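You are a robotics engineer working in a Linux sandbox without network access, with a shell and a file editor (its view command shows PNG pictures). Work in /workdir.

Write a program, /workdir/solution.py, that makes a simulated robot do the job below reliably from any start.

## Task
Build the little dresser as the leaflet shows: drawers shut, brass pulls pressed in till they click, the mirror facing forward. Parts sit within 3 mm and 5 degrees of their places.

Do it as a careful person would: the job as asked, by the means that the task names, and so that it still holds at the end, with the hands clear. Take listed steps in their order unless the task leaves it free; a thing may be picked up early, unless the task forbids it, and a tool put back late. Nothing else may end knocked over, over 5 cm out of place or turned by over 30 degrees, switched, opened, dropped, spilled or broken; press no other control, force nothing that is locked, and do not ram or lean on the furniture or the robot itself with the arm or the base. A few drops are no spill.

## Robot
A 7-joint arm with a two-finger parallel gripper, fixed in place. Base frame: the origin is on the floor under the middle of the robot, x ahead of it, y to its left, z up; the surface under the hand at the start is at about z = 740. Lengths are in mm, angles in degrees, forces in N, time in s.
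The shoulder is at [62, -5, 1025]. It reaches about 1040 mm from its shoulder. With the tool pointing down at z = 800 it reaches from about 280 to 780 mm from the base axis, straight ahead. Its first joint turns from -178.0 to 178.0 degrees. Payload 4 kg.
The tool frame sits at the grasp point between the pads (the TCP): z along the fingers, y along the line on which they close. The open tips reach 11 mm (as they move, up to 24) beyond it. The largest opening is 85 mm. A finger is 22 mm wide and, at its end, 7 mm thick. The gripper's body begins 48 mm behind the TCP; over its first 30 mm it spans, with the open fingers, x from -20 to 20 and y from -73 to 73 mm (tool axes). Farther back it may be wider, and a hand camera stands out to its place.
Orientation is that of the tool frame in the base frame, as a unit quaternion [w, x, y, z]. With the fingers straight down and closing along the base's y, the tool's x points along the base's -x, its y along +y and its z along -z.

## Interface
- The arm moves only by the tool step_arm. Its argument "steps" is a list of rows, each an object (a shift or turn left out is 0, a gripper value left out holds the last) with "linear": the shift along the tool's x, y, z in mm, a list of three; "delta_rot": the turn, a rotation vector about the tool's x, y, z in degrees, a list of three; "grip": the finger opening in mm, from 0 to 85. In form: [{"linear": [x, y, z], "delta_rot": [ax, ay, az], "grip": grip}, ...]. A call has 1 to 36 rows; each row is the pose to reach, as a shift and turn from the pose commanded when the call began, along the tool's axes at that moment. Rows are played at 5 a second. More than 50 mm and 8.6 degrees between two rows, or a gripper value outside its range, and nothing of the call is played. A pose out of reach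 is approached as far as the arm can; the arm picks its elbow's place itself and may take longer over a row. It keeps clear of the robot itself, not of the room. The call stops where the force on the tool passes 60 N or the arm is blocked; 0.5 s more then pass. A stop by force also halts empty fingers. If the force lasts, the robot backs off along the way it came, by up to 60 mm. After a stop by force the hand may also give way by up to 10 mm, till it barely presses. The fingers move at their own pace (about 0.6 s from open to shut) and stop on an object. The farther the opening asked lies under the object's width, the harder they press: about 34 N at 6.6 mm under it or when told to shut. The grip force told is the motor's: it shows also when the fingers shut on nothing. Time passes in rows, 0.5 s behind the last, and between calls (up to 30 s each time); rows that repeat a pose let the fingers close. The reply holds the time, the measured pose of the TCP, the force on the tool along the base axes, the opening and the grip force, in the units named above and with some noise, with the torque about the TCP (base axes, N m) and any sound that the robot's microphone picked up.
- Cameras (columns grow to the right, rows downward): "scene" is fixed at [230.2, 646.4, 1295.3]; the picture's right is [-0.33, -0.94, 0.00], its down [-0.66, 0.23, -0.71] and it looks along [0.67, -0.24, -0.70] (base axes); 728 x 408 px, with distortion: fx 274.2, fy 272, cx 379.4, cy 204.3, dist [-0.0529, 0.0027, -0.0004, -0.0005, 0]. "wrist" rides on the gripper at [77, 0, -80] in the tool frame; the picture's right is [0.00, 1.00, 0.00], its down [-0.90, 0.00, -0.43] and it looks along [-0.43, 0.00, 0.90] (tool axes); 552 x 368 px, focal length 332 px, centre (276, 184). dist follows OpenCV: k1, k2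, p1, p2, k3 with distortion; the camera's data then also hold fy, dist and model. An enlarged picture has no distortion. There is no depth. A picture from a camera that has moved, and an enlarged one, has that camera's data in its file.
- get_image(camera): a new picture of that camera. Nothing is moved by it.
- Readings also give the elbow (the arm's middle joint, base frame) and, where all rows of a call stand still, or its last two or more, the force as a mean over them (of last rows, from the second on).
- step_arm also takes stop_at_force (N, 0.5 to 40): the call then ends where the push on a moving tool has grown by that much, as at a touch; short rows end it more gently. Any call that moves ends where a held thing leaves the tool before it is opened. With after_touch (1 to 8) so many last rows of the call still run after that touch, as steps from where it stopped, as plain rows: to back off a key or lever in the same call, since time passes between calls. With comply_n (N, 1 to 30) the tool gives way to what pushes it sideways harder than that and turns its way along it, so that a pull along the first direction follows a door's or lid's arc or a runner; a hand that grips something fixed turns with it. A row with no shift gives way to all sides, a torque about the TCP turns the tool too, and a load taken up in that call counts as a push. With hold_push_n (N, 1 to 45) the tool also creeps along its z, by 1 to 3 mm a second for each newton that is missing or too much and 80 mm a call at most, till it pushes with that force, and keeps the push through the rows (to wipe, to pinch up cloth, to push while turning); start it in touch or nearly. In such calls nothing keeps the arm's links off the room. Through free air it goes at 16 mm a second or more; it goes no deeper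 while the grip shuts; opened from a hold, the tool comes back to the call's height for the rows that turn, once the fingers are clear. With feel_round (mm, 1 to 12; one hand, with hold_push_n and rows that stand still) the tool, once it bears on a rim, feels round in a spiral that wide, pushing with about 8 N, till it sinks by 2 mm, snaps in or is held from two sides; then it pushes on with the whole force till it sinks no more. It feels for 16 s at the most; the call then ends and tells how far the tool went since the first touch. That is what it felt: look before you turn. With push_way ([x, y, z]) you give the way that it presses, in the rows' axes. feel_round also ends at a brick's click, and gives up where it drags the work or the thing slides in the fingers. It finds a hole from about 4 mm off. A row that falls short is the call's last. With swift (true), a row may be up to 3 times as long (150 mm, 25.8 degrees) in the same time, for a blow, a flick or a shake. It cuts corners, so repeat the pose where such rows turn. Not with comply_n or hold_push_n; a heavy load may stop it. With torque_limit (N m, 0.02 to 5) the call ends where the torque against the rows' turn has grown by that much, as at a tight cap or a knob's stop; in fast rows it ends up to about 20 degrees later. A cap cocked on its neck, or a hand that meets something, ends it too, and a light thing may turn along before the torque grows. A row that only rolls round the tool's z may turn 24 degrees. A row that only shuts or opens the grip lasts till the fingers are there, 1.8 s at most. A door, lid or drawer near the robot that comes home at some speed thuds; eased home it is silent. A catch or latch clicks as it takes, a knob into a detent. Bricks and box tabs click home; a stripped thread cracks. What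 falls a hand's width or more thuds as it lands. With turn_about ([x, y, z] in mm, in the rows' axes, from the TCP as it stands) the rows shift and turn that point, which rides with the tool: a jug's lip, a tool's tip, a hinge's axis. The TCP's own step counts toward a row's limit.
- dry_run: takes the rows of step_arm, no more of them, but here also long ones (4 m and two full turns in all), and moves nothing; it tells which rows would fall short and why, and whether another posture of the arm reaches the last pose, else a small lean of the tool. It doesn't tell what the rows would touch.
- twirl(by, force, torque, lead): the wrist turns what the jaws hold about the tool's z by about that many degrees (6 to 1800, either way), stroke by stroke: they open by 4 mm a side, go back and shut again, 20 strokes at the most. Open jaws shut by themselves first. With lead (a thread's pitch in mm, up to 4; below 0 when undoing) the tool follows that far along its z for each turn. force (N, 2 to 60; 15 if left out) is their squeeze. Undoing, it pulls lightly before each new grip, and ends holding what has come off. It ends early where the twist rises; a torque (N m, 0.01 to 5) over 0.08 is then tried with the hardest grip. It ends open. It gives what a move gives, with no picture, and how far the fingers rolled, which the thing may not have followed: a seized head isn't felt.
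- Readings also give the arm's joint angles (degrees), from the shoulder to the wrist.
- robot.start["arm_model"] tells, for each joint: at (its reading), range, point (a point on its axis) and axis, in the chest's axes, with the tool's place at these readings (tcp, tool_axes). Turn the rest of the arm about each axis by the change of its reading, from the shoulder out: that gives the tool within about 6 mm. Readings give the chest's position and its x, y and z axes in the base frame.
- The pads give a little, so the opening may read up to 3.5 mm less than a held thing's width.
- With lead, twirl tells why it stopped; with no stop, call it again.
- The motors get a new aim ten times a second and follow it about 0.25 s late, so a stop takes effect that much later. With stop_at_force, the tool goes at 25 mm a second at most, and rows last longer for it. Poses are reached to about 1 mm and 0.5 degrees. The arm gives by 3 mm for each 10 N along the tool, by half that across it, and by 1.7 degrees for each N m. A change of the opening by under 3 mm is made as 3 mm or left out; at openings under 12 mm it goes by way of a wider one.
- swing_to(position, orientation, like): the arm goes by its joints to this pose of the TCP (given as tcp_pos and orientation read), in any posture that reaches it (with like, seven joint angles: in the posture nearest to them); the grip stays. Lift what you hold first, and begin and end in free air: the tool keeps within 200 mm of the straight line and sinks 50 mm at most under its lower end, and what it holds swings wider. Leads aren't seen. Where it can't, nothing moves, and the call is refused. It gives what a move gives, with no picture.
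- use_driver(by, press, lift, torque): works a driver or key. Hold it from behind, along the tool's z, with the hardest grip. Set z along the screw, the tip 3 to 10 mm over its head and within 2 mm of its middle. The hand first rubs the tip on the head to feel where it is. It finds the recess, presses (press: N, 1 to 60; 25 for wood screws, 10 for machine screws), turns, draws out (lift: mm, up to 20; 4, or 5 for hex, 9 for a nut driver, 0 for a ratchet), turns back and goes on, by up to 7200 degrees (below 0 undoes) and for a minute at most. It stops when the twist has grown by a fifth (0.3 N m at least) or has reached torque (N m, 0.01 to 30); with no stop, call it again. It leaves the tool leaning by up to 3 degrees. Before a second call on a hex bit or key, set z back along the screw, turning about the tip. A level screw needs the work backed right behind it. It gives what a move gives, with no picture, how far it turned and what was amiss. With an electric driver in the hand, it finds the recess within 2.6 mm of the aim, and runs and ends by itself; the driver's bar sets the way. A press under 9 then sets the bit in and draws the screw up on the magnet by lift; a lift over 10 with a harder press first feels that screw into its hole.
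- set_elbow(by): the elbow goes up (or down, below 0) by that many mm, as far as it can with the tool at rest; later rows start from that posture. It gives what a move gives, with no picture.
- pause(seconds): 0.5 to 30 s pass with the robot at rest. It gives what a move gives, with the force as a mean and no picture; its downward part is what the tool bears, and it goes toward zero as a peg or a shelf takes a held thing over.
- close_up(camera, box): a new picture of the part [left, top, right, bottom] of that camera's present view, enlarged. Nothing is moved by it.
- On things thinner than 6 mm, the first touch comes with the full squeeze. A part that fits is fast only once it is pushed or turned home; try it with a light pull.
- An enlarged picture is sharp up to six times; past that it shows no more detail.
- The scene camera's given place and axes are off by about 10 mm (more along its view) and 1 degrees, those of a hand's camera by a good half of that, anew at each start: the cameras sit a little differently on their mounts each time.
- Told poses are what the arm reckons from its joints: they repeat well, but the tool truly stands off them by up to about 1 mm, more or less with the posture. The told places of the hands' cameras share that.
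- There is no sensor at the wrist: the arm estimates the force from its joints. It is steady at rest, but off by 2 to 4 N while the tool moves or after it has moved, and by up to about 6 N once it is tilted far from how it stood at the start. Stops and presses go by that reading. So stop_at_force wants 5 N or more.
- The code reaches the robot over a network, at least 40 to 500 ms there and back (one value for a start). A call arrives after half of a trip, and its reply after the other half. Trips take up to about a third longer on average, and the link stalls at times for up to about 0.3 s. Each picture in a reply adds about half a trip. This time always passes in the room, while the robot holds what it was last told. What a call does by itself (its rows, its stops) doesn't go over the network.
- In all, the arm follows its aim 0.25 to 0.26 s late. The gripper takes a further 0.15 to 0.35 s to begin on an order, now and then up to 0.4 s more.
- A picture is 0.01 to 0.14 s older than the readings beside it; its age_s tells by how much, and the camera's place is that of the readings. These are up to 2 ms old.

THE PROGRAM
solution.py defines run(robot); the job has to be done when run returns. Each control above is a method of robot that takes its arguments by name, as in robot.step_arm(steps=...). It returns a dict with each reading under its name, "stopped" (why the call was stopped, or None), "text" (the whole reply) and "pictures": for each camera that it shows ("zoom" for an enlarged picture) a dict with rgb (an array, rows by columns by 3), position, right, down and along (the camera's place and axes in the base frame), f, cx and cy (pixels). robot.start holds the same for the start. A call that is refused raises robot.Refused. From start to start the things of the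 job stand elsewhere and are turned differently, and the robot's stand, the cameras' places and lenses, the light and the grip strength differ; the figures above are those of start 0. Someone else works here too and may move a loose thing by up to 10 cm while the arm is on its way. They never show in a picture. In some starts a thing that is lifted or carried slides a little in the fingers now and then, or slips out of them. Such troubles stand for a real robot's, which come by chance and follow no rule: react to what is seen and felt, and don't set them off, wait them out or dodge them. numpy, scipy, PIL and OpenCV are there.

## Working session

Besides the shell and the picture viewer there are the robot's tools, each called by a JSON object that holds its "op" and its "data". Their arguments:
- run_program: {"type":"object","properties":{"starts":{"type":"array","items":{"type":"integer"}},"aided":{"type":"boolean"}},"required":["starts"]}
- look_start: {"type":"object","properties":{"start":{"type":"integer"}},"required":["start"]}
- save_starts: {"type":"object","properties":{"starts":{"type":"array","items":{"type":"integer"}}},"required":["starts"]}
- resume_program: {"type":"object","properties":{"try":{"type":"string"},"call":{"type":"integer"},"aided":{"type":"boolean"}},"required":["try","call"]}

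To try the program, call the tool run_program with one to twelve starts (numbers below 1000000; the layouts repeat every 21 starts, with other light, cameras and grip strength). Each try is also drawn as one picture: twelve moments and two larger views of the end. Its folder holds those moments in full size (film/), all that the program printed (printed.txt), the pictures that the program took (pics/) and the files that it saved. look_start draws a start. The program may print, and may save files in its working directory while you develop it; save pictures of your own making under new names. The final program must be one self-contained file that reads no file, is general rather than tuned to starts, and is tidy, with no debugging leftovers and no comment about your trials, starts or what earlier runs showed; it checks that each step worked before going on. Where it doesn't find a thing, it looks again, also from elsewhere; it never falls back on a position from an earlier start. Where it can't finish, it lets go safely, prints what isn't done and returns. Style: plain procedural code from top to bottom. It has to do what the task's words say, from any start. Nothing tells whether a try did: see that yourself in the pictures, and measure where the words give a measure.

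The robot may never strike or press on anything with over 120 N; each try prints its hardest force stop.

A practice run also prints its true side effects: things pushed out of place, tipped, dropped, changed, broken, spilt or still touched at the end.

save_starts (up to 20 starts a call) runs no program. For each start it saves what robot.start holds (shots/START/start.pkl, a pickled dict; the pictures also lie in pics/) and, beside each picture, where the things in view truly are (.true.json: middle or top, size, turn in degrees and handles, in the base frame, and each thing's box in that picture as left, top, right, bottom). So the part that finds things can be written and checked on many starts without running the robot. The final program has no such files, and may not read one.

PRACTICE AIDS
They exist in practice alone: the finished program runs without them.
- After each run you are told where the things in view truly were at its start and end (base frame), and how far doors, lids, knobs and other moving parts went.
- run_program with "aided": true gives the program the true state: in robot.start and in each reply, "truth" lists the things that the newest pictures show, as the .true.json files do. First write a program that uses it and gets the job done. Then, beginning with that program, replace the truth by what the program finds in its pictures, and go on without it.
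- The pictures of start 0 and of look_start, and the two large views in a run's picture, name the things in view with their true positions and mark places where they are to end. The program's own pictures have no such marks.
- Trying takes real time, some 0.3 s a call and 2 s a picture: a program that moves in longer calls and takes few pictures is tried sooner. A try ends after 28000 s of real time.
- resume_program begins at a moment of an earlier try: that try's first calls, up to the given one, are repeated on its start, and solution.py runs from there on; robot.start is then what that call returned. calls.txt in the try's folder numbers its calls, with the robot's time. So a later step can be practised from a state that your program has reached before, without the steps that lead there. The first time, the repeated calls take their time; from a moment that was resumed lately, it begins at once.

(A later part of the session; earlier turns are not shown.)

{"op": "run_program", "data": {"starts": [105,107,108,109,110,124], "aided": true}}

```text
start 105: the program ran to its end; ended at 557 s after 226 calls; force stops 0; side effects: none; picture: runs/034_start105/film.png
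truly, at the start (base frame, mm): dresser plinth middle [467.0, 202.0, 751.0], turned 93.0 degrees; left dresser side middle [593.0, 455.0, 821.0], turned -99.0 degrees; right dresser side middle [584.0, 398.0, 821.0], turned -99.0 degrees; back panel middle [601.0, 526.0, 810.0], turned -9.0 degrees; little drawer middle [344.0, -77.0, 760.0], turned -102.0 degrees; little drawer middle [505.0, -41.0, 760.0], turned -95.0 degrees; little drawer middle [435.0, -303.0, 760.0], turned -168.0 degrees; dresser top middle [370.0, 519.0, 758.0], turned 82.0 degrees; mirror post middle [602.0, -209.0, 793.0], turned -114.0 degrees; mirror post middle [582.0, -254.0, 793.0], turned -114.0 degrees; framed mirror middle [611.0, 585.0, 796.0], turned -9.0 degrees; brass pull middle [617.0, 44.0, 755.0], turned -91.0 degrees; brass pull middle [616.0, 4.0, 755.0], turned -91.0 degrees; brass pull middle [615.0, -36.0, 755.0], turned -91.0 degrees; post holder middle [592.0, -232.0, 748.0], turned -114.0 degrees
truly, at the end (base frame, mm): dresser plinth middle [467.0, 202.0, 751.0], turned 93.0 degrees; left dresser side middle [468.0, 116.0, 822.0], turned 93.0 degrees; right dresser side middle [459.0, 289.0, 822.0], turned 93.0 degrees; back panel middle [414.0, 200.0, 825.0], turned 93.0 degrees; little drawer middle [344.0, -77.0, 760.0], turned -102.0 degrees; little drawer middle [505.0, -41.0, 760.0], turned -95.0 degrees; little drawer middle [435.0, -303.0, 760.0], turned -168.0 degrees; dresser top middle [370.0, 519.0, 758.0], turned 82.0 degrees; mirror post middle [602.0, -209.0, 793.0], turned -114.0 degrees; mirror post middle [582.0, -254.0, 793.0], turned -114.0 degrees; framed mirror middle [611.0, 585.0, 796.0], turned -9.0 degrees; brass pull middle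 [617.0, 44.0, 755.0], turned -91.0 degrees; brass pull middle [616.0, 4.0, 755.0], turned -91.0 degrees; brass pull middle [615.0, -36.0, 755.0], turned -91.0 degrees; panel rack middle [596.0, 490.0, 750.0], turned -99.0 degrees; knob holder middle [616.0, 4.0, 746.0], turned -91.0 degrees
At the back: the back slipped out of the fingers.
calls 225 real 582 s

start 107: the program ran to its end; ended at 527 s after 209 calls; force stops 0; side effects: none; picture: runs/034_start107/film.png
truly, at the start (base frame, mm): dresser plinth middle [303.0, 479.0, 751.0], turned -136.0 degrees; left dresser side middle [251.0, 694.0, 821.0], turned -49.0 degrees; right dresser side middle [288.0, 651.0, 821.0], turned -49.0 degrees; back panel middle [203.0, 747.0, 810.0], turned 41.0 degrees; little drawer middle [379.0, 246.0, 760.0], turned -44.0 degrees; little drawer middle [499.0, 327.0, 760.0], turned -50.0 degrees; little drawer middle [635.0, 156.0, 760.0], turned -170.0 degrees; dresser top middle [-17.0, 646.0, 758.0], turned 134.0 degrees; mirror post middle [637.0, 406.0, 793.0], turned -53.0 degrees; mirror post middle [667.0, 366.0, 793.0], turned -53.0 degrees; framed mirror middle [163.0, 792.0, 796.0], turned 41.0 degrees; brass pull middle [480.0, 571.0, 755.0], turned -50.0 degrees; brass pull middle [505.0, 540.0, 755.0], turned -50.0 degrees; brass pull middle [531.0, 510.0, 755.0], turned -50.0 degrees; knob holder middle [505.0, 540.0, 746.0], turned -50.0 degrees
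truly, at the end (base frame, mm): dresser plinth middle [303.0, 479.0, 751.0], turned -136.0 degrees; left dresser side middle [238.0, 422.0, 822.0], turned 44.0 degrees; right dresser side middle [362.0, 543.0, 822.0], turned 44.0 degrees; back panel middle [265.0, 518.0, 825.0], turned 44.0 degrees; little drawer middle [379.0, 246.0, 760.0], turned -44.0 degrees; little drawer middle [499.0, 327.0, 760.0], turned -50.0 degrees; little drawer middle [635.0, 156.0, 760.0], turned -170.0 degrees; dresser top middle [-17.0, 646.0, 758.0], turned 134.0 degrees; mirror post middle [637.0, 406.0, 793.0], turned -53.0 degrees; mirror post middle [667.0, 366.0, 793.0], turned -53.0 degrees; framed mirror middle [163.0, 792.0, 796.0], turned 41.0 degrees; brass pull middle [480.0, 571.0, 755.0], turned -50.0 degrees; brass pull middle [505.0, 540.0, 755.0], turned -50.0 degrees; brass pull middle [531.0, 510.0, 755.0], turned -50.0 degrees; panel rack middle [226.0, 719.0, 750.0], turned -49.0 degrees; knob holder middle [505.0, 540.0, 746.0], turned -50.0 degrees
At the back: the back slipped out of the fingers.
calls 209 real 558 s

start 108: the program ran to its end; ended at 425 s after 171 calls; force stops 0; side effects: none; picture: runs/034_start108/film.png
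truly, at the start (base frame, mm): dresser plinth middle [249.0, 360.0, 751.0], turned -146.0 degrees; left dresser side middle [222.0, 691.0, 821.0], turned -46.0 degrees; right dresser side middle [261.0, 650.0, 821.0], turned -46.0 degrees; back panel middle [171.0, 741.0, 810.0], turned 44.0 degrees; little drawer middle [359.0, 176.0, 760.0], turned -44.0 degrees; little drawer middle [492.0, 297.0, 760.0], turned -47.0 degrees; little drawer middle [619.0, 68.0, 760.0], turned -149.0 degrees; dresser top middle [62.0, 507.0, 758.0], turned 140.0 degrees; mirror post middle [615.0, 385.0, 793.0], turned -53.0 degrees; mirror post middle [645.0, 345.0, 793.0], turned -53.0 degrees; framed mirror middle [129.0, 784.0, 796.0], turned 44.0 degrees; brass pull middle [498.0, 497.0, 755.0], turned -52.0 degrees; brass pull middle [523.0, 466.0, 755.0], turned -52.0 degrees; brass pull middle [548.0, 434.0, 755.0], turned -52.0 degrees; knob holder middle [523.0, 466.0, 746.0], turned -52.0 degrees; post holder middle [630.0, 365.0, 748.0], turned -53.0 degrees
truly, at the end (base frame, mm): dresser plinth middle [249.0, 360.0, 751.0], turned -146.0 degrees; left dresser side middle [175.0, 315.0, 822.0], turned 34.0 degrees; right dresser side middle [319.0, 411.0, 822.0], turned 34.0 degrees; back panel middle [220.0, 405.0, 825.0], turned -146.0 degrees; little drawer middle [359.0, 176.0, 760.0], turned -44.0 degrees; little drawer middle [492.0, 297.0, 760.0], turned -47.0 degrees; little drawer middle [619.0, 68.0, 760.0], turned -149.0 degrees; dresser top middle [62.0, 507.0, 758.0], turned 140.0 degrees; mirror post middle [615.0, 385.0, 793.0], turned -53.0 degrees; mirror post middle [645.0, 345.0, 793.0], turned -53.0 degrees; framed mirror middle [129.0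, 784.0, 796.0], turned 44.0 degrees; brass pull middle [498.0, 497.0, 755.0], turned -52.0 degrees; brass pull middle [523.0, 466.0, 755.0], turned -52.0 degrees; brass pull middle [548.0, 434.0, 755.0], turned -52.0 degrees; panel rack middle [196.0, 715.0, 750.0], turned -46.0 degrees; knob holder middle [523.0, 466.0, 746.0], turned -52.0 degrees
At the back: the back slipped out of the fingers.
calls 171 real 484 s

start 109: the program ran to its end; ended at 553 s after 201 calls; force stops 0; side effects: none; picture: runs/034_start109/film.png
truly, at the start (base frame, mm): dresser plinth middle [285.0, 329.0, 751.0], turned -86.0 degrees; left dresser side middle [192.0, 634.0, 821.0], turned -70.0 degrees; right dresser side middle [211.0, 580.0, 821.0], turned -70.0 degrees; back panel middle [166.0, 701.0, 810.0], turned 20.0 degrees; little drawer middle [435.0, 136.0, 760.0], turned -46.0 degrees; little drawer middle [559.0, 236.0, 760.0], turned -49.0 degrees; little drawer middle [670.0, 36.0, 760.0], turned -120.0 degrees; dresser top middle [31.0, 490.0, 758.0], turned 137.0 degrees; mirror post middle [719.0, 242.0, 793.0], turned -40.0 degrees; mirror post middle [757.0, 211.0, 793.0], turned -40.0 degrees; framed mirror middle [146.0, 757.0, 796.0], turned 20.0 degrees; brass pull middle [560.0, 452.0, 755.0], turned -74.0 degrees; brass pull middle [571.0, 413.0, 755.0], turned -74.0 degrees; brass pull middle [582.0, 375.0, 755.0], turned -74.0 degrees; knob holder middle [571.0, 413.0, 746.0], turned -74.0 degrees; post holder middle [738.0, 227.0, 748.0], turned -40.0 degrees
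truly, at the end (base frame, mm): dresser plinth middle [285.0, 329.0, 751.0], turned -86.0 degrees; left dresser side middle [287.0, 243.0, 822.0], turned 94.0 degrees; right dresser side middle [275.0, 415.0, 822.0], turned 94.0 degrees; back panel middle [144.0, 724.0, 808.0], turned 20.0 degrees; little drawer middle [435.0, 136.0, 760.0], turned -46.0 degrees; little drawer middle [559.0, 236.0, 760.0], turned -49.0 degrees; little drawer middle [670.0, 36.0, 760.0], turned -120.0 degrees; dresser top middle [31.0, 490.0, 758.0], turned 137.0 degrees; mirror post middle [719.0, 242.0, 793.0], turned -40.0 degrees; mirror post middle [757.0, 211.0, 793.0], turned -40.0 degrees; framed mirror middle [144.0, 762.0, 797.0], turned 20.0 degrees; brass pull middle [560.0, 452.0, 755.0], turned -74.0 degrees; brass pull middle [571.0, 413.0, 755.0], turned -74.0 degrees; brass pull middle [582.0, 375.0, 755.0], turned -74.0 degrees; panel rack middle [178.0, 667.0, 750.0], turned -70.0 degrees
At the back: the back slipped out of the fingers.
At the back: there is no way to take the back.
At the back: there is no way to take the back.
At the back: there is no way to take the back.
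At the back: there is no way to take the back.
Stopped, since the back could not be put in. Not put in: back, drawer 1, drawer 2, drawer 3, top, pull 1, pull 2, pull 3, post 1, post 2, mirror.
calls 201 real 513 s

start 110: the program ran to its end; ended at 506 s after 199 calls; force stops 0; side effects: none; picture: runs/034_start110/film.png
truly, at the start (base frame, mm): dresser plinth middle [432.0, -27.0, 751.0], turned 25.0 degrees; left dresser side middle [567.0, 210.0, 821.0], turned -95.0 degrees; right dresser side middle [563.0, 153.0, 821.0], turned -95.0 degrees; back panel middle [571.0, 281.0, 810.0], turned -5.0 degrees; little drawer middle [318.0, -283.0, 760.0], turned -89.0 degrees; little drawer middle [479.0, -275.0, 760.0], turned -97.0 degrees; little drawer middle [465.0, -477.0, 760.0], turned 172.0 degrees; dresser top middle [345.0, 332.0, 758.0], turned 79.0 degrees; mirror post middle [670.0, -283.0, 793.0], turned -60.0 degrees; mirror post middle [695.0, -326.0, 793.0], turned -60.0 degrees; framed mirror middle [576.0, 341.0, 796.0], turned -5.0 degrees; brass pull middle [695.0, -117.0, 755.0], turned -114.0 degrees; brass pull middle [679.0, -154.0, 755.0], turned -114.0 degrees; brass pull middle [662.0, -190.0, 755.0], turned -114.0 degrees; knob holder middle [679.0, -154.0, 746.0], turned -114.0 degrees; post holder middle [683.0, -304.0, 748.0], turned -60.0 degrees
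truly, at the end (base frame, mm): dresser plinth middle [432.0, -27.0, 751.0], turned 25.0 degrees; left dresser side middle [352.0, -60.0, 822.0], turned 25.0 degrees; right dresser side middle [509.0, 14.0, 822.0], turned 25.0 degrees; back panel middle [410.0, 22.0, 825.0], turned 25.0 degrees; little drawer middle [318.0, -283.0, 760.0], turned -89.0 degrees; little drawer middle [479.0, -275.0, 760.0], turned -97.0 degrees; little drawer middle [465.0, -477.0, 760.0], turned 172.0 degrees; dresser top middle [345.0, 332.0, 758.0], turned 79.0 degrees; framed mirror middle [576.0, 339.0, 796.0], turned -5.0 degrees; brass pull middle [695.0, -117.0, 755.0], turned -114.0 degrees; brass pull middle [679.0, -154.0, 755.0], turned -114.0 degrees; brass pull middle [662.0, -190.0, 755.0], turned -114.0 degrees; panel rack middle [568.0, 244.0, 750.0], turned -95.0 degrees; knob holder middle [679.0, -154.0, 746.0], turned -114.0 degrees; dresser leaflet middle [835.0, -98.0, 873.0], turned -90.0 degrees
At the back: the back slipped out of the fingers.
calls 199 real 563 s

start 124: the program ran to its end; ended at 4672 s after 1419 calls; force stops 0; side effects: none; picture: runs/034_start124/film.png
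truly, at the start (base frame, mm): dresser plinth middle [341.0, 372.0, 751.0], turned -70.0 degrees; left dresser side middle [219.0, 659.0, 821.0], turned -33.0 degrees; right dresser side middle [267.0, 628.0, 821.0], turned -33.0 degrees; back panel middle [158.0, 696.0, 810.0], turned 57.0 degrees; little drawer middle [429.0, 125.0, 760.0], turned -45.0 degrees; little drawer middle [545.0, 233.0, 760.0], turned -51.0 degrees; little drawer middle [576.0, 9.0, 760.0], turned -132.0 degrees; dresser top middle [47.0, 510.0, 758.0], turned -42.0 degrees; mirror post middle [727.0, 254.0, 793.0], turned -42.0 degrees; mirror post middle [764.0, 221.0, 793.0], turned -42.0 degrees; framed mirror middle [107.0, 729.0, 796.0], turned 57.0 degrees; brass pull middle [544.0, 391.0, 755.0], turned -46.0 degrees; brass pull middle [572.0, 362.0, 755.0], turned -46.0 degrees; brass pull middle [600.0, 334.0, 755.0], turned -46.0 degrees; panel rack middle [188.0, 677.0, 750.0], turned -33.0 degrees
truly, at the end (base frame, mm): dresser plinth middle [341.0, 372.0, 751.0], turned -70.0 degrees; left dresser side middle [366.0, 289.0, 822.0], turned 110.0 degrees; right dresser side middle [307.0, 452.0, 822.0], turned 110.0 degrees; back panel middle [231.0, 645.0, 763.0], turned 57.0 degrees; little drawer middle [429.0, 125.0, 760.0], turned -45.0 degrees; little drawer middle [545.0, 233.0, 760.0], turned -51.0 degrees; little drawer middle [576.0, 9.0, 760.0], turned -132.0 degrees; dresser top middle [47.0, 510.0, 758.0], turned -42.0 degrees; mirror post middle [727.0, 254.0, 793.0], turned -42.0 degrees; mirror post middle [764.0, 221.0, 793.0], turned -42.0 degrees; framed mirror middle [107.0, 729.0, 796.0], turned 57.0 degrees; brass pull middle [544.0, 391.0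, 755.0], turned -46.0 degrees; brass pull middle [572.0, 362.0, 755.0], turned -46.0 degrees; brass pull middle [600.0, 334.0, 755.0], turned -46.0 degrees; panel rack middle [188.0, 677.0, 750.0], turned -33.0 degrees
At the back: the back slipped out of the fingers.
Stopped, since the back could not be put in. Not put in: back, drawer 1, drawer 2, drawer 3, top, pull 1, pull 2, pull 3, post 1, post 2, mirror.
calls 1419 real 4553 s
```

```bash
cd /workdir; ls runs | tail -20; wc -l runs/034_start124/trace.txt; head -c 6000 runs/034_start124/trace.txt; wc -l src/*.py
```

```text
031_start128
031_start129
031_start130
031_start131
031_start132
031_start133
031_start137
031_start140
031_start143
031_start145
032_start129
033_start129
033_start131
033_start132
034_start105
034_start107
034_start108
034_start109
034_start110
034_start124
655 runs/034_start124/trace.txt
camera [ 9.14 -7.86  1.7   0.07 -0.31  0.53] [0. 0. 0. 0. 0. 0. 0.] pad -0.18
== right side from call 0, real 8 s
-- plan #0 right side -1 w10 tool [   0.    4.  128. -125.  125.    5.]  0s
 #1 take g60 at [195.0, 416.4, 1057.7] F [0 0 0] w 60.0  
 v5 rack refine 0.68/810 -0.6 -0.6 -0.1 -0.1 0.0 0.1 e -0.1 -0.3 -0.1 0.0
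 v6 right side _stock 0.86/609 -0.6 0.6 -0.1 -0.1 0.3 0.0 e -0.7 0.5 -0.8 0.0
 #7 take g26 at [266.8, 621.0, 962.3] F [1 0 1] w 26.1  
 #8 take [ 0.1  1.3 54.5] at [268.0, 625.4, 907.7] F [1 1 0] w 26.1  
 #9 take [ 0.  0. 20.] at [269.0, 626.6, 887.6] F [1 1 1] w 26.1  
 #10 take g0 at [269.1, 626.7, 887.9] F [2 0 1] w 9.9  
 #11 lift [ -3.    0.  -33.9] at [269.2, 626.7, 922.2] F [ 2  1 -1] w 9.9  
 v18 right side t_held 0.97/311 -0.1 0.0 0.3 -0.1 0.3 -0.0 e -0.2 0.1 -1.3 -0.0
 v18 plinth resser 0.95/350 -0.0 -0.1 -0.2 0.0 -0.0 0.0 e -0.2 0.1 0.8 -0.1
 #19 put_in [-0.2  0.6 -0.6] at [307.2, 454.6, 940.8] F [0 2 1] w 9.9  
 #20 put_in [ 2.9  0.  30.9] at [306.8, 454.9, 909.3] F [1 0 2] w 9.9  
 v22 right side t_held 0.97/314 0.4 -0.0 0.2 -0.1 0.1 0.1 e -0.2 -0.6 -1.4 -0.7
 v22 plinth resser 0.97/328 -0.2 0.2 -0.0 -0.0 0.0 0.0 e -0.4 0.3 0.7 -0.1
 #23 put_in [-0.4  0.2  2.5] at [306.2, 454.1, 907.3] F [1 2 1] w 9.9  
!#24 push_home [ 1.8  0.  19.6] at [306.2, 454.8, 889.4] F [0 1 4] w 9.9  
 #25 let_go g26 at [306.5, 453.9, 887.7] F [0 2 0] w 26.4  
 #26 let_go [  0.   0. -75.] at [312.5, 456.8, 962.5] F [ 0  1 -1] w 26.4  
 v27 plinth resser 0.95/424 -0.1 -0.1 0.2 0.0 -0.0 -0.0 e -0.5 0.3 0.9 -0.1
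 v27 right side _place 0.97/226 -0.2 -0.2 0.2 -0.0 0.0 0.1 e -0.6 -0.7 0.7 0.0
   placed right side [-0.17 -0.24  0.19 -0.08  0.06  0.12]
== left side from call 27, real 77 s
-- plan #27 left side -1 w10 tool [   0.    4.  128. -125.  125.    5.]  0s
 #28 take g60 at [312.5, 456.8, 962.3] F [ 0  1 -1] w 60.3  
 v33 rack refine 0.76/816 -0.0 0.5 -0.1 -0.0 0.1 -0.0 e -0.1 0.2 -0.1 -0.0
 v34 left side _stock 0.69/565 -0.0 -0.1 0.2 -0.0 -0.0 0.0 e -0.3 0.3 -0.4 -0.0
 #35 take g26 at [211.9, 655.7, 962.6] F [1 0 2] w 26.4  
 #36 take [-0.2 -0.4 55. ] at [215.0, 659.3, 908.1] F [0 2 1] w 26.4  
 #37 take [-0. -0. 20.] at [216.0, 661.2, 888.2] F [2 1 2] w 26.4  
 #38 take g0 at [215.9, 661.2, 888.2] F [1 1 2] w 9.9  
 #39 lift [ -3.    0.  -33.9] at [215.7, 660.7, 922.1] F [ 0  2 -1] w 9.9  
 v46 left side t_held 0.93/362 -0.2 0.0 0.3 -0.1 0.3 0.1 e 0.3 -0.1 -1.0 -0.1
 v46 plinth resser 0.95/354 0.4 -0.0 -0.2 -0.1 -0.1 -0.1 e -0.0 0.2 0.7 -0.2
 #47 put_in [-0.1  0.1  0.1] at [368.3, 284.7, 939.8] F [ 1  0 -1] w 9.9  
 #48 put_in [ 3.   0.1 30.9] at [367.9, 284.7, 908.4] F [2 1 0] w 9.9  
 v50 left side t_held 0.85/360 -0.2 0.1 0.3 -0.1 0.3 0.0 e 0.2 -0.6 -1.2 -0.1
 v50 plinth resser 0.83/330 -0.3 -0.2 0.0 -0.0 0.0 0.1 e -0.3 -0.0 0.7 -0.1
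 #51 put_in [ 0.4 -0.3  1.6] at [368.0, 284.9, 907.5] F [1 1 1] w 9.9  
!#52 push_home [ 1.9  0.  19.8] at [367.4, 285.1, 889.6] F [0 1 5] w 9.9  
 #53 let_go g26 at [367.4, 285.1, 889.6] F [1 1 1] w 26.4  
 #54 let_go [  0.   0. -75.] at [374.3, 287.9, 962.1] F [ 1  0 -1] w 26.4  
 v55 plinth resser 0.89/522 0.4 0.1 0.4 -0.0 0.1 0.0 e 0.1 0.1 1.1 -0.1
 v55 left side _place 0.85/225 0.2 0.3 -0.2 -0.1 0.0 0.1 e 0.1 -0.2 0.5 0.0
   placed left side [ 0.22  0.28 -0.19 -0.07 -0.    0.13]
== back from call 55, real 156 s
-- plan #55 back -2 w6 tool [-30.   0. 120.   0. 180.   0.]  1s
 #56 take g60 at [374.2, 288.0, 962.0] F [1 0 0] w 60.3  
 v60 rack refine 0.82/660 0.3 0.5 -0.6 -0.0 0.1 -0.0 e 0.2 0.7 -0.6 -0.0
 v61 back _stock 0.96/384 -0.5 -0.2 -0.0 -3.8 -0.0 0.0 e 0.6 0.3 -1.2 -0.0 tilt 4
 #62 take g34 at [145.0, 669.6, 940.6] F [2 0 0] w 34.5  
 #63 take [ 0.4 -0.3 55.3] at [144.8, 669.0, 885.7] F [1 0 1] w 34.5  
 #64 take [ 0. -0. 20.] at [144.5, 669.1, 865.8] F [1 2 1] w 34.5  
 #65 take g0 at [144.6, 669.1, 866.2] F [1 2 1] w 6.0  
 #66 lift [  0.  -0. -34.] at [145.1, 669.1, 900.1] F [2 1 0] w 6.0  
-- inject (0, 60)
 #67 put_in g85 at [141.9, 644.7, 954.4] F [2 0 2] w 85.2  
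 #68 put_in g0 at [141.9, 644.7, 954.2] F [1 0 2] w 0.0  
## At the back: the back slipped out of the fingers.
-- recover #68 lost ['back'] held None
 #69 withdraw g30.0 at [141.9, 644.7, 954.2] F [1 0 2] w 30.0  
 v85 rack refine 0.82/1164 -0.2 -0.4 -0.5 -0.0 0.1 -0.0 e 0.0 0.2 -0.4 -0.0
-- locate #85 back views 3 at [225. 653. 762.] up [0.   1.   0.01] share 0.58 e 0.0 -1.2 0.2 -0.3 7s
!#101 views_from swing_to at [398.6, 586.2, 1059.5] F [2 4 0] w 30.0  
-- locate #104 back views 4 at [225. 653. 762.] up [-0.   -1.   -0.01] share 0.61 e -0.3 0.9 0.1 -0.4 10s
!#106 views_from swing_to at [438.7, 402.3, 1062.7] F [ 1  4 -2] w 30.0  
 v113 plinth refine 0.88/649 -0.5 0.3 -0.3 -0.0 0.0 -0.0 e -0.4 0.4 0.7 -0.1
 v113 right side _parts 0.93/279 -0.1 0.2 -0.4 0.1 -0.0 -0.0 e -0.7 -0.3 0.0 0.0
 v113 left side _parts 0.71/188 0.3 0.0 0.9 0.2 0.2 -0.2 e 0.2 -0.2 1.0 -0.1
-- plan #113 back -206 w6 tool [ -40.    0.  120.   -0. -175.   -0.]  2s
 #114 drag g0 at [269.7, 482.4, 1073.4] F [2 1 1] w 0.0  
!#117 drag [ 0.  0. 44.] at [225.0, 652.9, 789.8] F [0 0 0] w 0.0 stopped in row 32: touch 
 #118 drag [-0.  -0.   1.2] at [225.1, 653.0, 789.8] F [0 0 2] w 0.0  
!#119 drag [-32.3  31.4   0.1] at [247.4, 614.0, 789.8] F [0 0 5] w 0.0  
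 #120 drag [  0.    0.1 -40. ] at [247.9, 613.5, 828.2] F [1 2 0] w 0.0  
 #121 drag g60 at [247.9, 613.4, 828.0] F [ 1  2 -1] w 60.0  
 v135 rack refine 0.83/1157 0.2 -0.0 -0.0 -0.0 0.1 0.0 e 0.2 0.2 -0.0 -0.0
-- locate #135 back views 3 at [230. 646. 762.] up [ 0.   -1.   -0.01] share 0.64 e -0.0 0.9 -0.4 -0.5 7s
!#151 views_from swing_to at [487.3, 559.6, 1097.5] F [ 0  4 -1] w 60.0  
!#152 views_from swing_to at [360.9, 591.4, 1066.1] F [3 5 1] w 60.0  
!#153 views_from swing_to at [196.3, 515.4, 967.8] F [2 4 2] w 60.0  
!#154 views_from pause at [196.1, 515.5, 968.6] F [1 4 1] w 60.0  
-- locate #155 back views 4 at [230. 646. 761.] up [-0.    1.    0.01] share 0.68 e 0.1 -1.6 0.5 -0.4 11s
-- plan #155 back -211 w6 tool [ -50.    0.  120.   -0. -1    76 src/a_head.py
   118 src/b_parts.py
   331 src/c_arm.py
   424 src/d_sight.py
   315 src/dd_loose.py
   206 src/e_round.py
   571 src/f_plan.py
   576 src/g_job.py
  2617 total
```

```bash
cd /workdir; cat src/g_job.py
```

```text
# ---------------------------------------------------------------- measuring at close range

# How far a part may sit off its place in the dresser, or in its stand: shifts, then turns.
PLAY = {"left side": (0.4, 0.4, 0.2, 0.1, 0.5, 0.3), "right side": (0.4, 0.4, 0.2, 0.1, 0.5, 0.3),
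        "back": (0.5, 0.4, 0.3, 0.3, 0.1, 0.2), "drawer": (0.8, 0.6, 0.4, 0.2, 0.1, 0.3),
        "top": (0.5, 0.5, 0.3, 0.1, 0.1, 0.3), "pull": (0.3, 0.5, 0.3, 0.3, 0.3, 0.3),
        "post": (0.3, 0.3, 0.2, 1.5, 1.5, 1), "mirror": (1.5, 0.5, 0.3, 2, 0.2, 0.4)}
STOCK_PLAY = {"left side": (0.6, 2, 0.3, 0.2, 1, 0.4), "right side": (0.6, 2, 0.3, 0.2, 1, 0.4),
              "back": (3, 1, 0.3, 4, 0.1, 0.6), "mirror": (3, 1, 0.3, 3, 0.1, 0.6),
              "post": (0.5, 0.5, 0.2, 2, 2, 1.5)}

# How a part may move between the pads (down, aside, and turning): in a good hold, and in a poor one.
SLIDES = [*product((0, 5, 10, 15, 20), (0, -5, 5), (0,)), *product((0,), (0,), (-8, -5, -2.5, 2.5, 5, 8))]
SWAYS = SLIDES + list(product((0, -8), (0,), range(-44, 45, 4)))


def zoom_on(view, points, margin=15):
    """An enlarged view of these points."""
    pixels = pixels_of(view, points)
    size = np.array(view.free.shape[::-1], float)
    low, high = np.clip(pixels.min(0) - margin, 0, size), np.clip(pixels.max(0) + margin, 0, size)
    half = size * np.clip(((high - low) / size).max(), 0.25, 0.6) / 2
    middle = np.clip((low + high) / 2, half, size - half)
    return look(box=list(np.r_[middle - half, middle + half]))


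def brass_share(name, frame, view):
    """How much of a pull at this pose shows as brass."""
    points = apply(frame, SKINS["pull"][0])
    at = pixel_index(view, pixels_of(view, 0.8 * points + 0.2 * middle_of(name, frame)))
    return view.colours[at][view.free[at], BRASS].sum() / max(view.free[at].sum(), 100)


def sight_pull(name, view):
    """Measures a pull that lies in its pocket or loose; tells whether it is there."""
    frame, miss = state.poses[name], 0
    if stand_of(name) == name:
        spread = (5, 5, 0, 0, 0, 10) if name in state.stances else (1.5, 1.5, 0.3, 1, 0, 3)
        frame, miss = fit_pull(name, [frame], [zoom_on(view, corners_of(name, frame), 50)], spread)
        note(name, frame)
    return miss < (0.4 if name in state.stances else 0.8) and brass_share(name, frame, view) > 0.4


def sight_stock(name):
    """Measures a waiting part from above it; tells whether it is still about where it was."""
    stand, kind = stand_of(name), kind_of(name)
    views = [look()]
    if stand != name and not refine(stand, views):
        there = False
        if find_again(stand):
            return False
    elif kind == "pull":
        there = sight_pull(name, views[0])
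    elif stand == name and name in state.stances and state.stances[name][2, 2] > 0.99:
        there = refine(name, views)
        if not there and find_again(name):
            return False
    else:
        views.append(zoom_on(views[0], corners_of(name, state.poses[name])))
        spread = STOCK_PLAY[kind] if stand != name and state.stances[name][2, 2] > 0.99 else (
            (1, 1, 1, 0.6, 0.6, 0.6) if name not in state.stances else (2.5, 2.5, 2.5, 2, 2, 2))
        frame, share, _ = fit(name, state.poses[name], views, spread)
        there = share > 0.4
        note(name, frame)
    if not there:
        lose(name, state.poses[name])
        raise Trouble(f"the {name} is not where it was")
    return True


def sight_racked(name):
    """Measures how far along its slot a panel stands, and how it leans; if far, it counts as loose."""
    views = views_of(name, state.poses[name], 320, 2)
    refine("rack", views)
    middle = middle_of(name, state.poses[name])
    foot = pose((*middle[:2], state.table + 10), (0, 0, bearing(state.poses["rack"][:3, 0])))
    guesses = [foot @ turn(y=lean) @ inverse(foot) @ state.poses[name] for lean in range(-28, 29, 7)]
    frame, share, _ = max((fit(name, guess, views, (4, 4, 1, 2.5, 2.5, 1), foot) for guess in guesses),
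                          key=lambda result: result[1])
    if share > 0.5 and apart(frame, state.poses[name])[1] > 10:
        del state.stances[name]
        move_to_stand(name, None, frame)
    elif share > 0.5:
        note(name, frame)


def sight_dresser(name, views):
    """Measures the dresser, and the parts that are to take this one in."""
    frame, share, _ = fit("plinth", state.poses["plinth"], views, (1.5, 1.5, 0.5, 0.15, 0.15, 0.7))
    if share < 0.3:
        raise Trouble("the dresser is not where it was")
    note("plinth", frame)
    for host in hosts_of(name):
        if host != "plinth":
            note(host, fit(host, state.poses[host], views, PLAY[kind_of(host)])[0])


def nearest_foot(name, view):
    """The lowest of the held part's edge points that the view shows."""
    points = apply(state.poses[name], EDGES[kind_of(name)][0] + EDGES[kind_of(name)][2])
    points = points[view.free[pixel_index(view, pixels_of(view, points))]
                    & (cast(view.camera[:3, 3], points, {name: state.poses[name]})[0] > 0.999)]
    return points[points[:, 2] < points[:, 2].min(initial=1e6) + 10]


def sight_held(name, moves=()):
    """Measures how the part sits in the fingers; gives the views.

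    It is also looked for where it would be after each of these moves between the pads.
    """
    views = [look()]
    if kind_of(name) == "pull":
        return views
    tool = views[0].tool
    pads = tool @ state.hold.patch @ turn(y=bearing(-tool[2, 2::-2]))
    droop = 1.2 if kind_of(name) == "drawer" else 0.3

    def after(down, aside, by):
        guess = moved(pads, (aside, 0, down, 0, by, 0)) @ inverse(pads) @ tool @ state.taken
        spread = (2 if aside or by else 0.5, 0.7, 2 if down or by else 0.6, droop, 0.5 + abs(by) / 30, 0.3)
        return fit(name, guess, views, spread, pads)[0]

    if moves:
        frames = [after(*move) for move in moves]
        best = np.argmax([proof(name, frame, views[0]) + 2.5 * (i == 0) for i, frame in enumerate(frames)])
        if best or apart(tool @ state.taken, frames[0])[0] > 2:
            state.taken = centred(inverse(tool) @ frames[best], state.hold)
            state.poses[name] = tool @ state.taken
    foot = nearest_foot(name, views[0])
    if kind_of(name) not in BULKY and len(foot):
        views.append(zoom_on(views[0], foot, 60))
    aside = 0.3 if name == "mirror" else 1.2
    frame, share, _ = fit(name, tool @ state.taken, views, (aside, 0.7, 0.6, droop, 0.5, 0.3), pads)
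    state.grasp, state.poses[name] = inverse(tool) @ frame, frame
    if not moves and share < state.share - 0.1:
        return sight_held(name, SLIDES)
    if moves == SLIDES and share < 0.62:
        return sight_held(name, SWAYS)
    state.share = share
    return views


# ---------------------------------------------------------------- handling the parts

BULKY = ("drawer", "top")

# Where a part is tried next if it does not enter: for one that goes in downward, and level.
NUDGES = (((0, 0), (0, 0), (0, -1.5), (0, 1.5), (1.3, -0.7), (-1.3, -0.7), (1.3, 0.7), (-1.3, 0.7)),
          ((0, 0), (0, 1.8), (0, 0), (0, 3.6), (0, -1.5), (1.3, 1), (-1.3, 1), (0, 5.4)))


def go_to(goal, *later):
    if not travel(goal, *later):
        raise Trouble("no clear way for the arm")


def centred(grasp, hold):
    """The grasp nearest to this one in which the part lies flat between the pads, as in the hold."""
    miss = offset(np.eye(4), grasp @ hold.tool)
    return pose((miss[0], state.pad_middle, miss[2]), miss[3:] * (0, 1, 0)) @ inverse(hold.tool)


def take(name, hold):
    """Takes a part up; tells whether it was still about where the hold was planned for."""
    grip(max(60, hold.opening))
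    planned = picking(name, straightened(name) @ hold.skew, hold)
    go_to(*planned)
    if not sight_stock(name):
        return False
    frame = straightened(name) @ hold.skew
    above, on, lifted = picking(name, frame, hold)
    if apart(planned[1], on)[0] > 10:
        return False
    grip(hold.opening)
    deeper = 1.5 * (kind_of(name) == "pull")
    if creep(on @ shift(z=-20), 8, pace=5) > 2.5 or creep(shift(z=-deeper) @ on, 7) > 2.5 + deeper:
        slide(above)
        raise Trouble(f"the fingers were stopped on their way to the {name}")
    less, more = (4, 2) if np.allclose(hold.skew, np.eye(4)) else (9, 22)
    if not max(hold.width - less, 3) < grip(0) < hold.width + more:
        grip(hold.opening)
        slide(above)
        raise Trouble(f"the fingers missed the {name}")
    state.grasp = state.taken = state.at_first = centred(inverse(measured()) @ frame, hold)
    move_to_stand(name, None, frame)
    state.held, state.hold = name, hold
    lift(name, lifted[2, 3] - on[2, 3])
    return True


def lift(name, least):
    """Lifts the held part free; a panel in a poor hold may swing down, so it goes high and is measured."""
    poor = name in PANELS and state.hold.lever < np.inf
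    rises = np.array([shift(z=least + up) @ state.aim for up in range(0, 141, 20)])
    room = room_along(rises, obstacles())
    reached = [i == 0 or posture(rise, state.aim)[1] > 0 and room[:i + 1].min() > min(room[0], 0) - 3
               for i, rise in enumerate(rises)]
    merits = (np.clip(room, 0, 6) + poor * np.arange(len(rises))) * reached
    if creep(rises[merits.argmax()], 20, pace=4) > 3:
        raise Trouble(f"the {name} does not come free")
    if poor:
        sight_held(name, SWAYS)
        state.at_first = state.grasp


def sag():
    """How far the held part seems to have slid down in the fingers."""
    before, now = (middle_of(state.held, state.aim @ grasp)[2] for grasp in (state.at_first, state.grasp))
    return max(before - now, 0)


def let_go(name, stand):
    """Opens the fingers and draws the hand back."""
    state.held = None
    move_to_stand(name, stand, measured() @ state.grasp)
    grip(state.hold.opening)
    creep(state.aim @ shift(z=-HOVER), 12, pace=5)


def wriggle(name, pose_at, start, end, way, swing):
    """Feeds the held part in slowly, swinging it a little to all sides; tells whether it went."""
    middle = shift(*middle_of(name))
    tools = []
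    for i, out in enumerate(np.arange(start, end, -0.125)):
        aside = np.zeros(3)
        aside[way == 0] = swing * np.sin(2 * np.pi * i / np.array([11, 8]))
        wobble = pose(aside, (0, 0, 0.55 * np.sin(2 * np.pi * i / 6.3)))
        tools.append(pose_at(out) @ middle @ wobble @ inverse(middle) @ inverse(state.grasp))
    return follow(tools, stop_at_force=7)


def set_down(name, rest):
    """Brings the held part to a resting place and lets go."""
    spot = inverse(state.poses[rest.stand]) @ rest.frame if rest.stand else None
    depth = HANDLING[kind_of(name)].lift if rest.stand else 0

    def pose_at(out):
        return shift(z=out) @ (upright(state.poses[rest.stand]) @ spot if rest.stand else rest.frame)

    def tool(out):
        return pose_at(out) @ inverse(state.grasp)

    go_to(tool(depth + 35), tool(0))
    for attempt in range(4):
        if kind_of(name) != "pull":
            views = sight_held(name, SLIDES)
            if rest.stand and views[0].camera[2, 2] < -0.6:
                refine(rest.stand, views, (1.5, 1.5, 0.4, 0.1, 0.1, 0.6))
        if creep(tool(depth + 5), 6, pace=4) < 2 or not rest.stand:
            if attempt:
                wriggle(name, pose_at, depth + 2, depth - 4, np.array([0, 0, 1]), attempt / 2)
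            if creep(tool(-2.5 - sag()), 5, pace=1) < 7 + sag() + 2 * attempt or not rest.stand:
                slide(shift(z=0.7) @ state.aim)
                let_go(name, rest.stand)
                rest_at(name, rest, pose_at(0))
                return sight_racked(name) if rest.stand == "rack" else None
        slide(tool(depth + 12), 3)
    state.balks.append(rest.stand)
    raise Trouble(f"the {name} could not be set down")


def still_out(name, tool):
    """How far the held part is from its place, along its way in, with the tool at this pose."""
    return (inverse(place_of(name)) @ tool @ state.grasp)[:3, 3] @ HANDLING[kind_of(name)].way


def press_home(name, tool):
    """Pushes the held pull into its hole; tells whether it clicked."""
    creep(tool(-1), 8, pace=1.5)
    for out in range(-3, -12, -2):
        if ("snap" in state.sounds or still_out(name, measured()) > 5
                or np.linalg.norm(state.reply["wrist_force"]) > 14):
            break
        slide(tool(out), 2)
    return "snap" in state.sounds


def push_home(name, tool, slack):
    """Pushes the held part home; tells whether it came within `slack` of its place.

    A wide part that meets something at one end turns between the pads before any force is felt.
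    """
    how = HANDLING[kind_of(name)]
    if kind_of(name) in ("back", "top", "mirror"):
        before = state.grasp
        creep(tool(max(how.looks[-1] - 21, -1.5)), 7, pace=1.5)
        sight_held(name, SLIDES)
        if abs(offset(inverse(before), inverse(state.grasp))[4]) > 1.8:
            return False
    creep(tool(-2.5 - sag() * how.way[2]), 8, pace=2)
    return still_out(name, measured()) < slack


def take_up_play(name):
    """Draws a seated part forward within its play, since pushing the drawers in sets all back."""
    plinth = upright(state.poses["plinth"])
    behind = (inverse(plinth @ PLACES[name]) @ measured() @ state.grasp)[1, 3]
    creep(shift(*-np.clip(behind + 0.4, -1.8, 1.8) * plinth[:3, 1] + (0, 0, 0.7)) @ state.aim, 6, pace=0.5)


def put_in(name, chosen):
    """Brings the held part to its place, pushes it home and lets go."""
    how = HANDLING[kind_of(name)]
    aside = np.zeros(3)

    def pose_at(out):
        return on_way_in(name, out) @ shift(*aside) @ chosen.spin

    def tool(out):
        return pose_at(out) @ inverse(state.grasp)

    def sight(moves=()):
        views = sight_held(name, moves)
        if kind_of(name) not in BULKY:
            sight_dresser(name, views)

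    go_to(*(lane_of(name) @ chosen.spin @ inverse(state.grasp)))
    sight(SLIDES)
    for here, there in zip(how.looks, how.looks[1:]):
        for force in (6, 8):
            if creep(tool(here), force) < 2 and creep(tool(there), force, pace=3) < 2:
                break
            slide(tool(here), 3)
            sight(SLIDES)
        else:
            slide(tool(how.looks[0]), 3)
            raise Trouble(f"the {name} met something on its way in")
        sight()
    state.sounds = ""
    mouth = how.looks[-1] - 5
    for attempt, aside[how.way == 0] in enumerate(NUDGES[abs(how.way[1])]):
        creep(tool(mouth + 3), 7)
        if attempt or kind_of(name) in ("back", "mirror"):
            wriggle(name, pose_at, mouth + 2, mouth - 3.5, how.way, 1.0 if attempt else 0.3)
        # A part that is stopped again and again, well inside, has slid down unseen and is home.
        slack = np.clip(mouth - 4, 3.5, 16) if attempt > 1 and how.way[2] else 3.5
        if press_home(name, tool) if kind_of(name) == "pull" else push_home(name, tool, slack):
            if name in ("top", "mirror"):
                take_up_play(name)
            return let_go(name, "plinth")
        back = (how.looks[-1] - still_out(name, state.aim)) * place_of(name)[:3, :3] @ how.way
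        slide(shift(*back) @ state.aim, 3)
        sight(SLIDES)
    slide(tool(how.looks[0]), 3)
    raise Trouble(f"the {name} does not go into its place")


def shows_in_place(name, views):
    """Measures a part that was let go; tells whether it sits in its place."""
    note(name, place_of(name))
    sight_dresser(name, views)
    if kind_of(name) == "pull":
        return max(brass_share(name, place_of(name), view) for view in views) > 0.25
    frame, share, _ = fit(name, place_of(name), views, np.maximum(PLAY[kind_of(name)], 0.7))
    note(name, frame)
    return share > 0.55


def check(name):
    """Looks at a part that was put in, if need be also from elsewhere."""
    if not (shows_in_place(name, [look()]) or shows_in_place(name, views_of(name, place_of(name), 330, 3))):
        lose(name, state.poses[name])
        raise Trouble(f"the {name} does not show in its place")


def unseen_parts(views):
    """The parts of the dresser whose edges should show in these views, but do not."""
    found = []
    for name in state.riders["plinth"]:
        _, share, matches = fit(name, state.poses[name], views, np.maximum(PLAY[kind_of(name)], 0.7))
        if share < 0.5 and sum(lines.border.sum() for lines, *_ in matches) > 30:
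            found.append(name)
    return found


# ---------------------------------------------------------------- the job

def prepare():
    """Finds the kit, and how the camera sits on the hand."""
    state.white = white_of(state.robot.start["pictures"]["wrist"]["rgb"])
    views = survey()
    calibrate()
    views = [corrected(view) for view in views]
    for name in LOOSE[1:]:
        if name in state.poses:
            refine(name, [best_view(middle_of(name, state.poses[name]), views)], (6, 6, 0.5, 0.1, 0.1, 1.5))
    state.outline = np.concatenate([corners_of(name, frame)[:, :2] for name, frame in state.poses.items()])
    choose_front()


def preview(name):
    """Measures the dresser from near the pose in which a bulky part will hide it."""
    above = (place_of(name) @ (shift(z=60) if name == "top" else shift(y=35, z=100))
             @ ways_in(name, name)[0].hold.tool)
    sight_dresser(name, views_from([shift(z=up) @ above for up in (30, 0, 60)], 1))


def withdraw():
    """Draws the hand out from among the things, by the roomiest way."""
    if state.held:
        sight_held(state.held, SLIDES)
    else:
        grip(np.clip(state.reply["gripper_width"], 30, 85))
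    others = obstacles()
    if room_along(state.aim[None], others)[0] < 25:
        ways = [-state.aim[:3, 2], np.array([0, 0, 1]), -state.poses["plinth"][:3, 1]]
        paths = [np.array([shift(*far * way) @ state.aim for far in (5, 10, 20, 35, 50)]) for way in ways]
        creep(max(paths, key=lambda path: np.minimum(room_along(path, others), 10).sum())[-1], 15, pace=4)


def put_aside(ways=None):
    """Sets the held part down where it can be taken again, if possible in one of these ways."""
    look()
    hold = hold_of(inverse(state.grasp), state.hold.width, state.hold.opening, 0, lever=state.hold.lever)
    chosen = detour(state.held, ways, hold)
    if chosen.merit < HOPELESS:
        raise Impasse(f"there is no place to set the {state.held} down")
    set_down(state.held, chosen.rest)


def drag(name, start, end):
    """Drags a part along with the shut fingers pressing lightly on it, and looks where it is then."""
    grip(0)
    go_to(shift(z=40) @ start, start, end)
    creep(shift(z=-4) @ start, 6, pace=1.5)
    slide(shift(z=-1.2) @ state.aim)
    creep(end @ inverse(start) @ state.aim, 15, pace=4)
    slide(shift(z=40) @ state.aim)
    grip(60)
    lose(name, end @ inverse(start) @ state.poses[name])
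    seek(name)


def recover():
    """Empties the hand, finds what is missing, and measures the things on the table anew."""
    withdraw()
    if state.held:
        put_aside()
    for name in list(state.lost):
        seek(name)
        distance, angle = apart(state.poses[name], state.poses["plinth"] @ PLACES[name])
        if distance < 3 and angle < 4 and kind_of(name) != "pull":
            move_to_stand(name, "plinth", state.poses[name])
    views = views_of("plinth", state.poses["plinth"], 450, 2)
    if not refine("plinth", views, (6, 6, 0.5, 0.1, 0.1, 3)) and not find_again("plinth"):
        raise Impasse("the dresser is not to be found")
    for name in unseen_parts(views):
        check(name)


def advance(name):
    """Makes one move towards having a part in its place."""
    part, chosen = plan(name)
    if chosen.merit < HOPELESS:
        if stand_of(part) == part:
            if part in PANELS and (ends := way_to_drag(part)):
                return drag(part, *ends)
            lose(part, state.poses[part])
        raise Impasse(f"there is no way to take the {part}")
    if kind_of(name) in BULKY and not chosen.rest:
        preview(name)
    if not take(part, chosen.hold):
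        return
    if not chosen.rest:
        put_in(name, chosen)
    elif apart(inverse(state.grasp), chosen.hold.tool)[1] > 5 and part in PANELS:
        put_aside(ways_in(name, name) if part == name else None)
    else:
        set_down(part, chosen.rest)


def parts_left():
    return [name for name in STEPS if stand_of(name) != "plinth"]


def build(name):
    """Gets a part into its place, trying anew after a mishap; one that has come out goes first."""
    troubled, impasses, state.doubt, state.balks = False, 0, 0, []
    for _ in range(30):
        try:
            if troubled:
                recover()
            troubled = False
            step = min([name, *parts_left()], key=STEPS.index)
            if step in parts_left():
                advance(step)
            if step not in parts_left():
                check(step)
                if step == name:
                    return
        except state.mishaps as trouble:
            print(f"At the {name}: {trouble}.")
            troubled = True
            impasses += 1 if isinstance(trouble, Impasse) else 0.5 * bool(state.held)
            state.doubt = min(state.doubt + 5 * (not state.lost), 25)
            if impasses >= 4:
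                break
    raise Trouble(f"the {name} could not be put in")


def inspect():
    """Takes the hand clear of the dresser and measures the parts' shifts and turns off their places."""
    keep_above(200)
    state.unseen = 0
    grip(85)
    views = views_of("plinth", shift(z=90) @ state.poses["plinth"], 400, 3)
    refine("plinth", views)
    misses = {}
    for name in STEPS:
        if kind_of(name) != "pull":
            middle = shift(*middle_of(name))
            note(name, fit(name, state.poses[name], views, np.maximum(PLAY[kind_of(name)], 0.7))[0])
            misses[name] = offset(upright(state.poses["plinth"]) @ PLACES[name] @ middle,
                                  state.poses[name] @ middle)
    return misses


def touch_up(name, shifts):
    """Takes hold of a part that sits in the dresser, and makes small shifts along the plinth's axes."""
    way = ways_in(name, name)[0]
    above, on, _ = picking(name, state.poses[name] @ way.spin, way.hold)
    grip(way.hold.opening)
    go_to(above, on)
    if creep(on, 7, pace=3) < 2.5 and abs(grip(0) - way.hold.width) < 3:
        for by in shifts:
            creep(shift(*state.poses["plinth"][:3, :3] @ by) @ state.aim, 8, pace=0.5)
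        grip(way.hold.opening)
    creep(above, 12, pace=5)


def finish():
    """Centres the mirror and shuts drawers that have come out; tells which parts are still amiss."""
    misses = inspect()
    for _ in range(2):
        touches = {name.replace("drawer", "pull"): [(0, 0.5 - miss[1], 0)]
                   for name, miss in misses.items() if kind_of(name) == "drawer" and miss[1] < -2}
        if abs(misses["mirror"][0]) > 1.3:
            touches["mirror"] = [(0, 0, 3), (-misses["mirror"][0], 0, 0), (0, 0, -3)]
        for name, shifts in touches.items():
            touch_up(name, shifts)
        if touches:
            misses = inspect()
    return [name for name, miss in misses.items()
            if np.linalg.norm(miss[:3]) > 3 or np.linalg.norm(miss[3:]) > 5]


def give_up():
    """Sets down what is held, or else lowers it till it touches, and takes the hand out of the way."""
    try:
        withdraw()
        if state.held:
            put_aside()
    except state.mishaps as trouble:
        print(f"While clearing away: {trouble}.")
    try:
        if state.held:
            creep(shift(z=state.table - state.aim[2, 3]) @ state.aim, 6, pace=4)
            let_go(state.held, None)
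        keep_above(200)
    except state.mishaps as trouble:
        print(f"While clearing away: {trouble}.")


def run(robot):
    begin(robot)
    try:
        prepare()
        for name in STEPS:
            build(name)
        amiss = finish()
        print(f"Not quite in place: {', '.join(amiss)}." if amiss else "The dresser is built.")
    except state.mishaps as trouble:
        print(f"Stopped, since {trouble}. Not put in: {', '.join(parts_left())}.")
        give_up()
```

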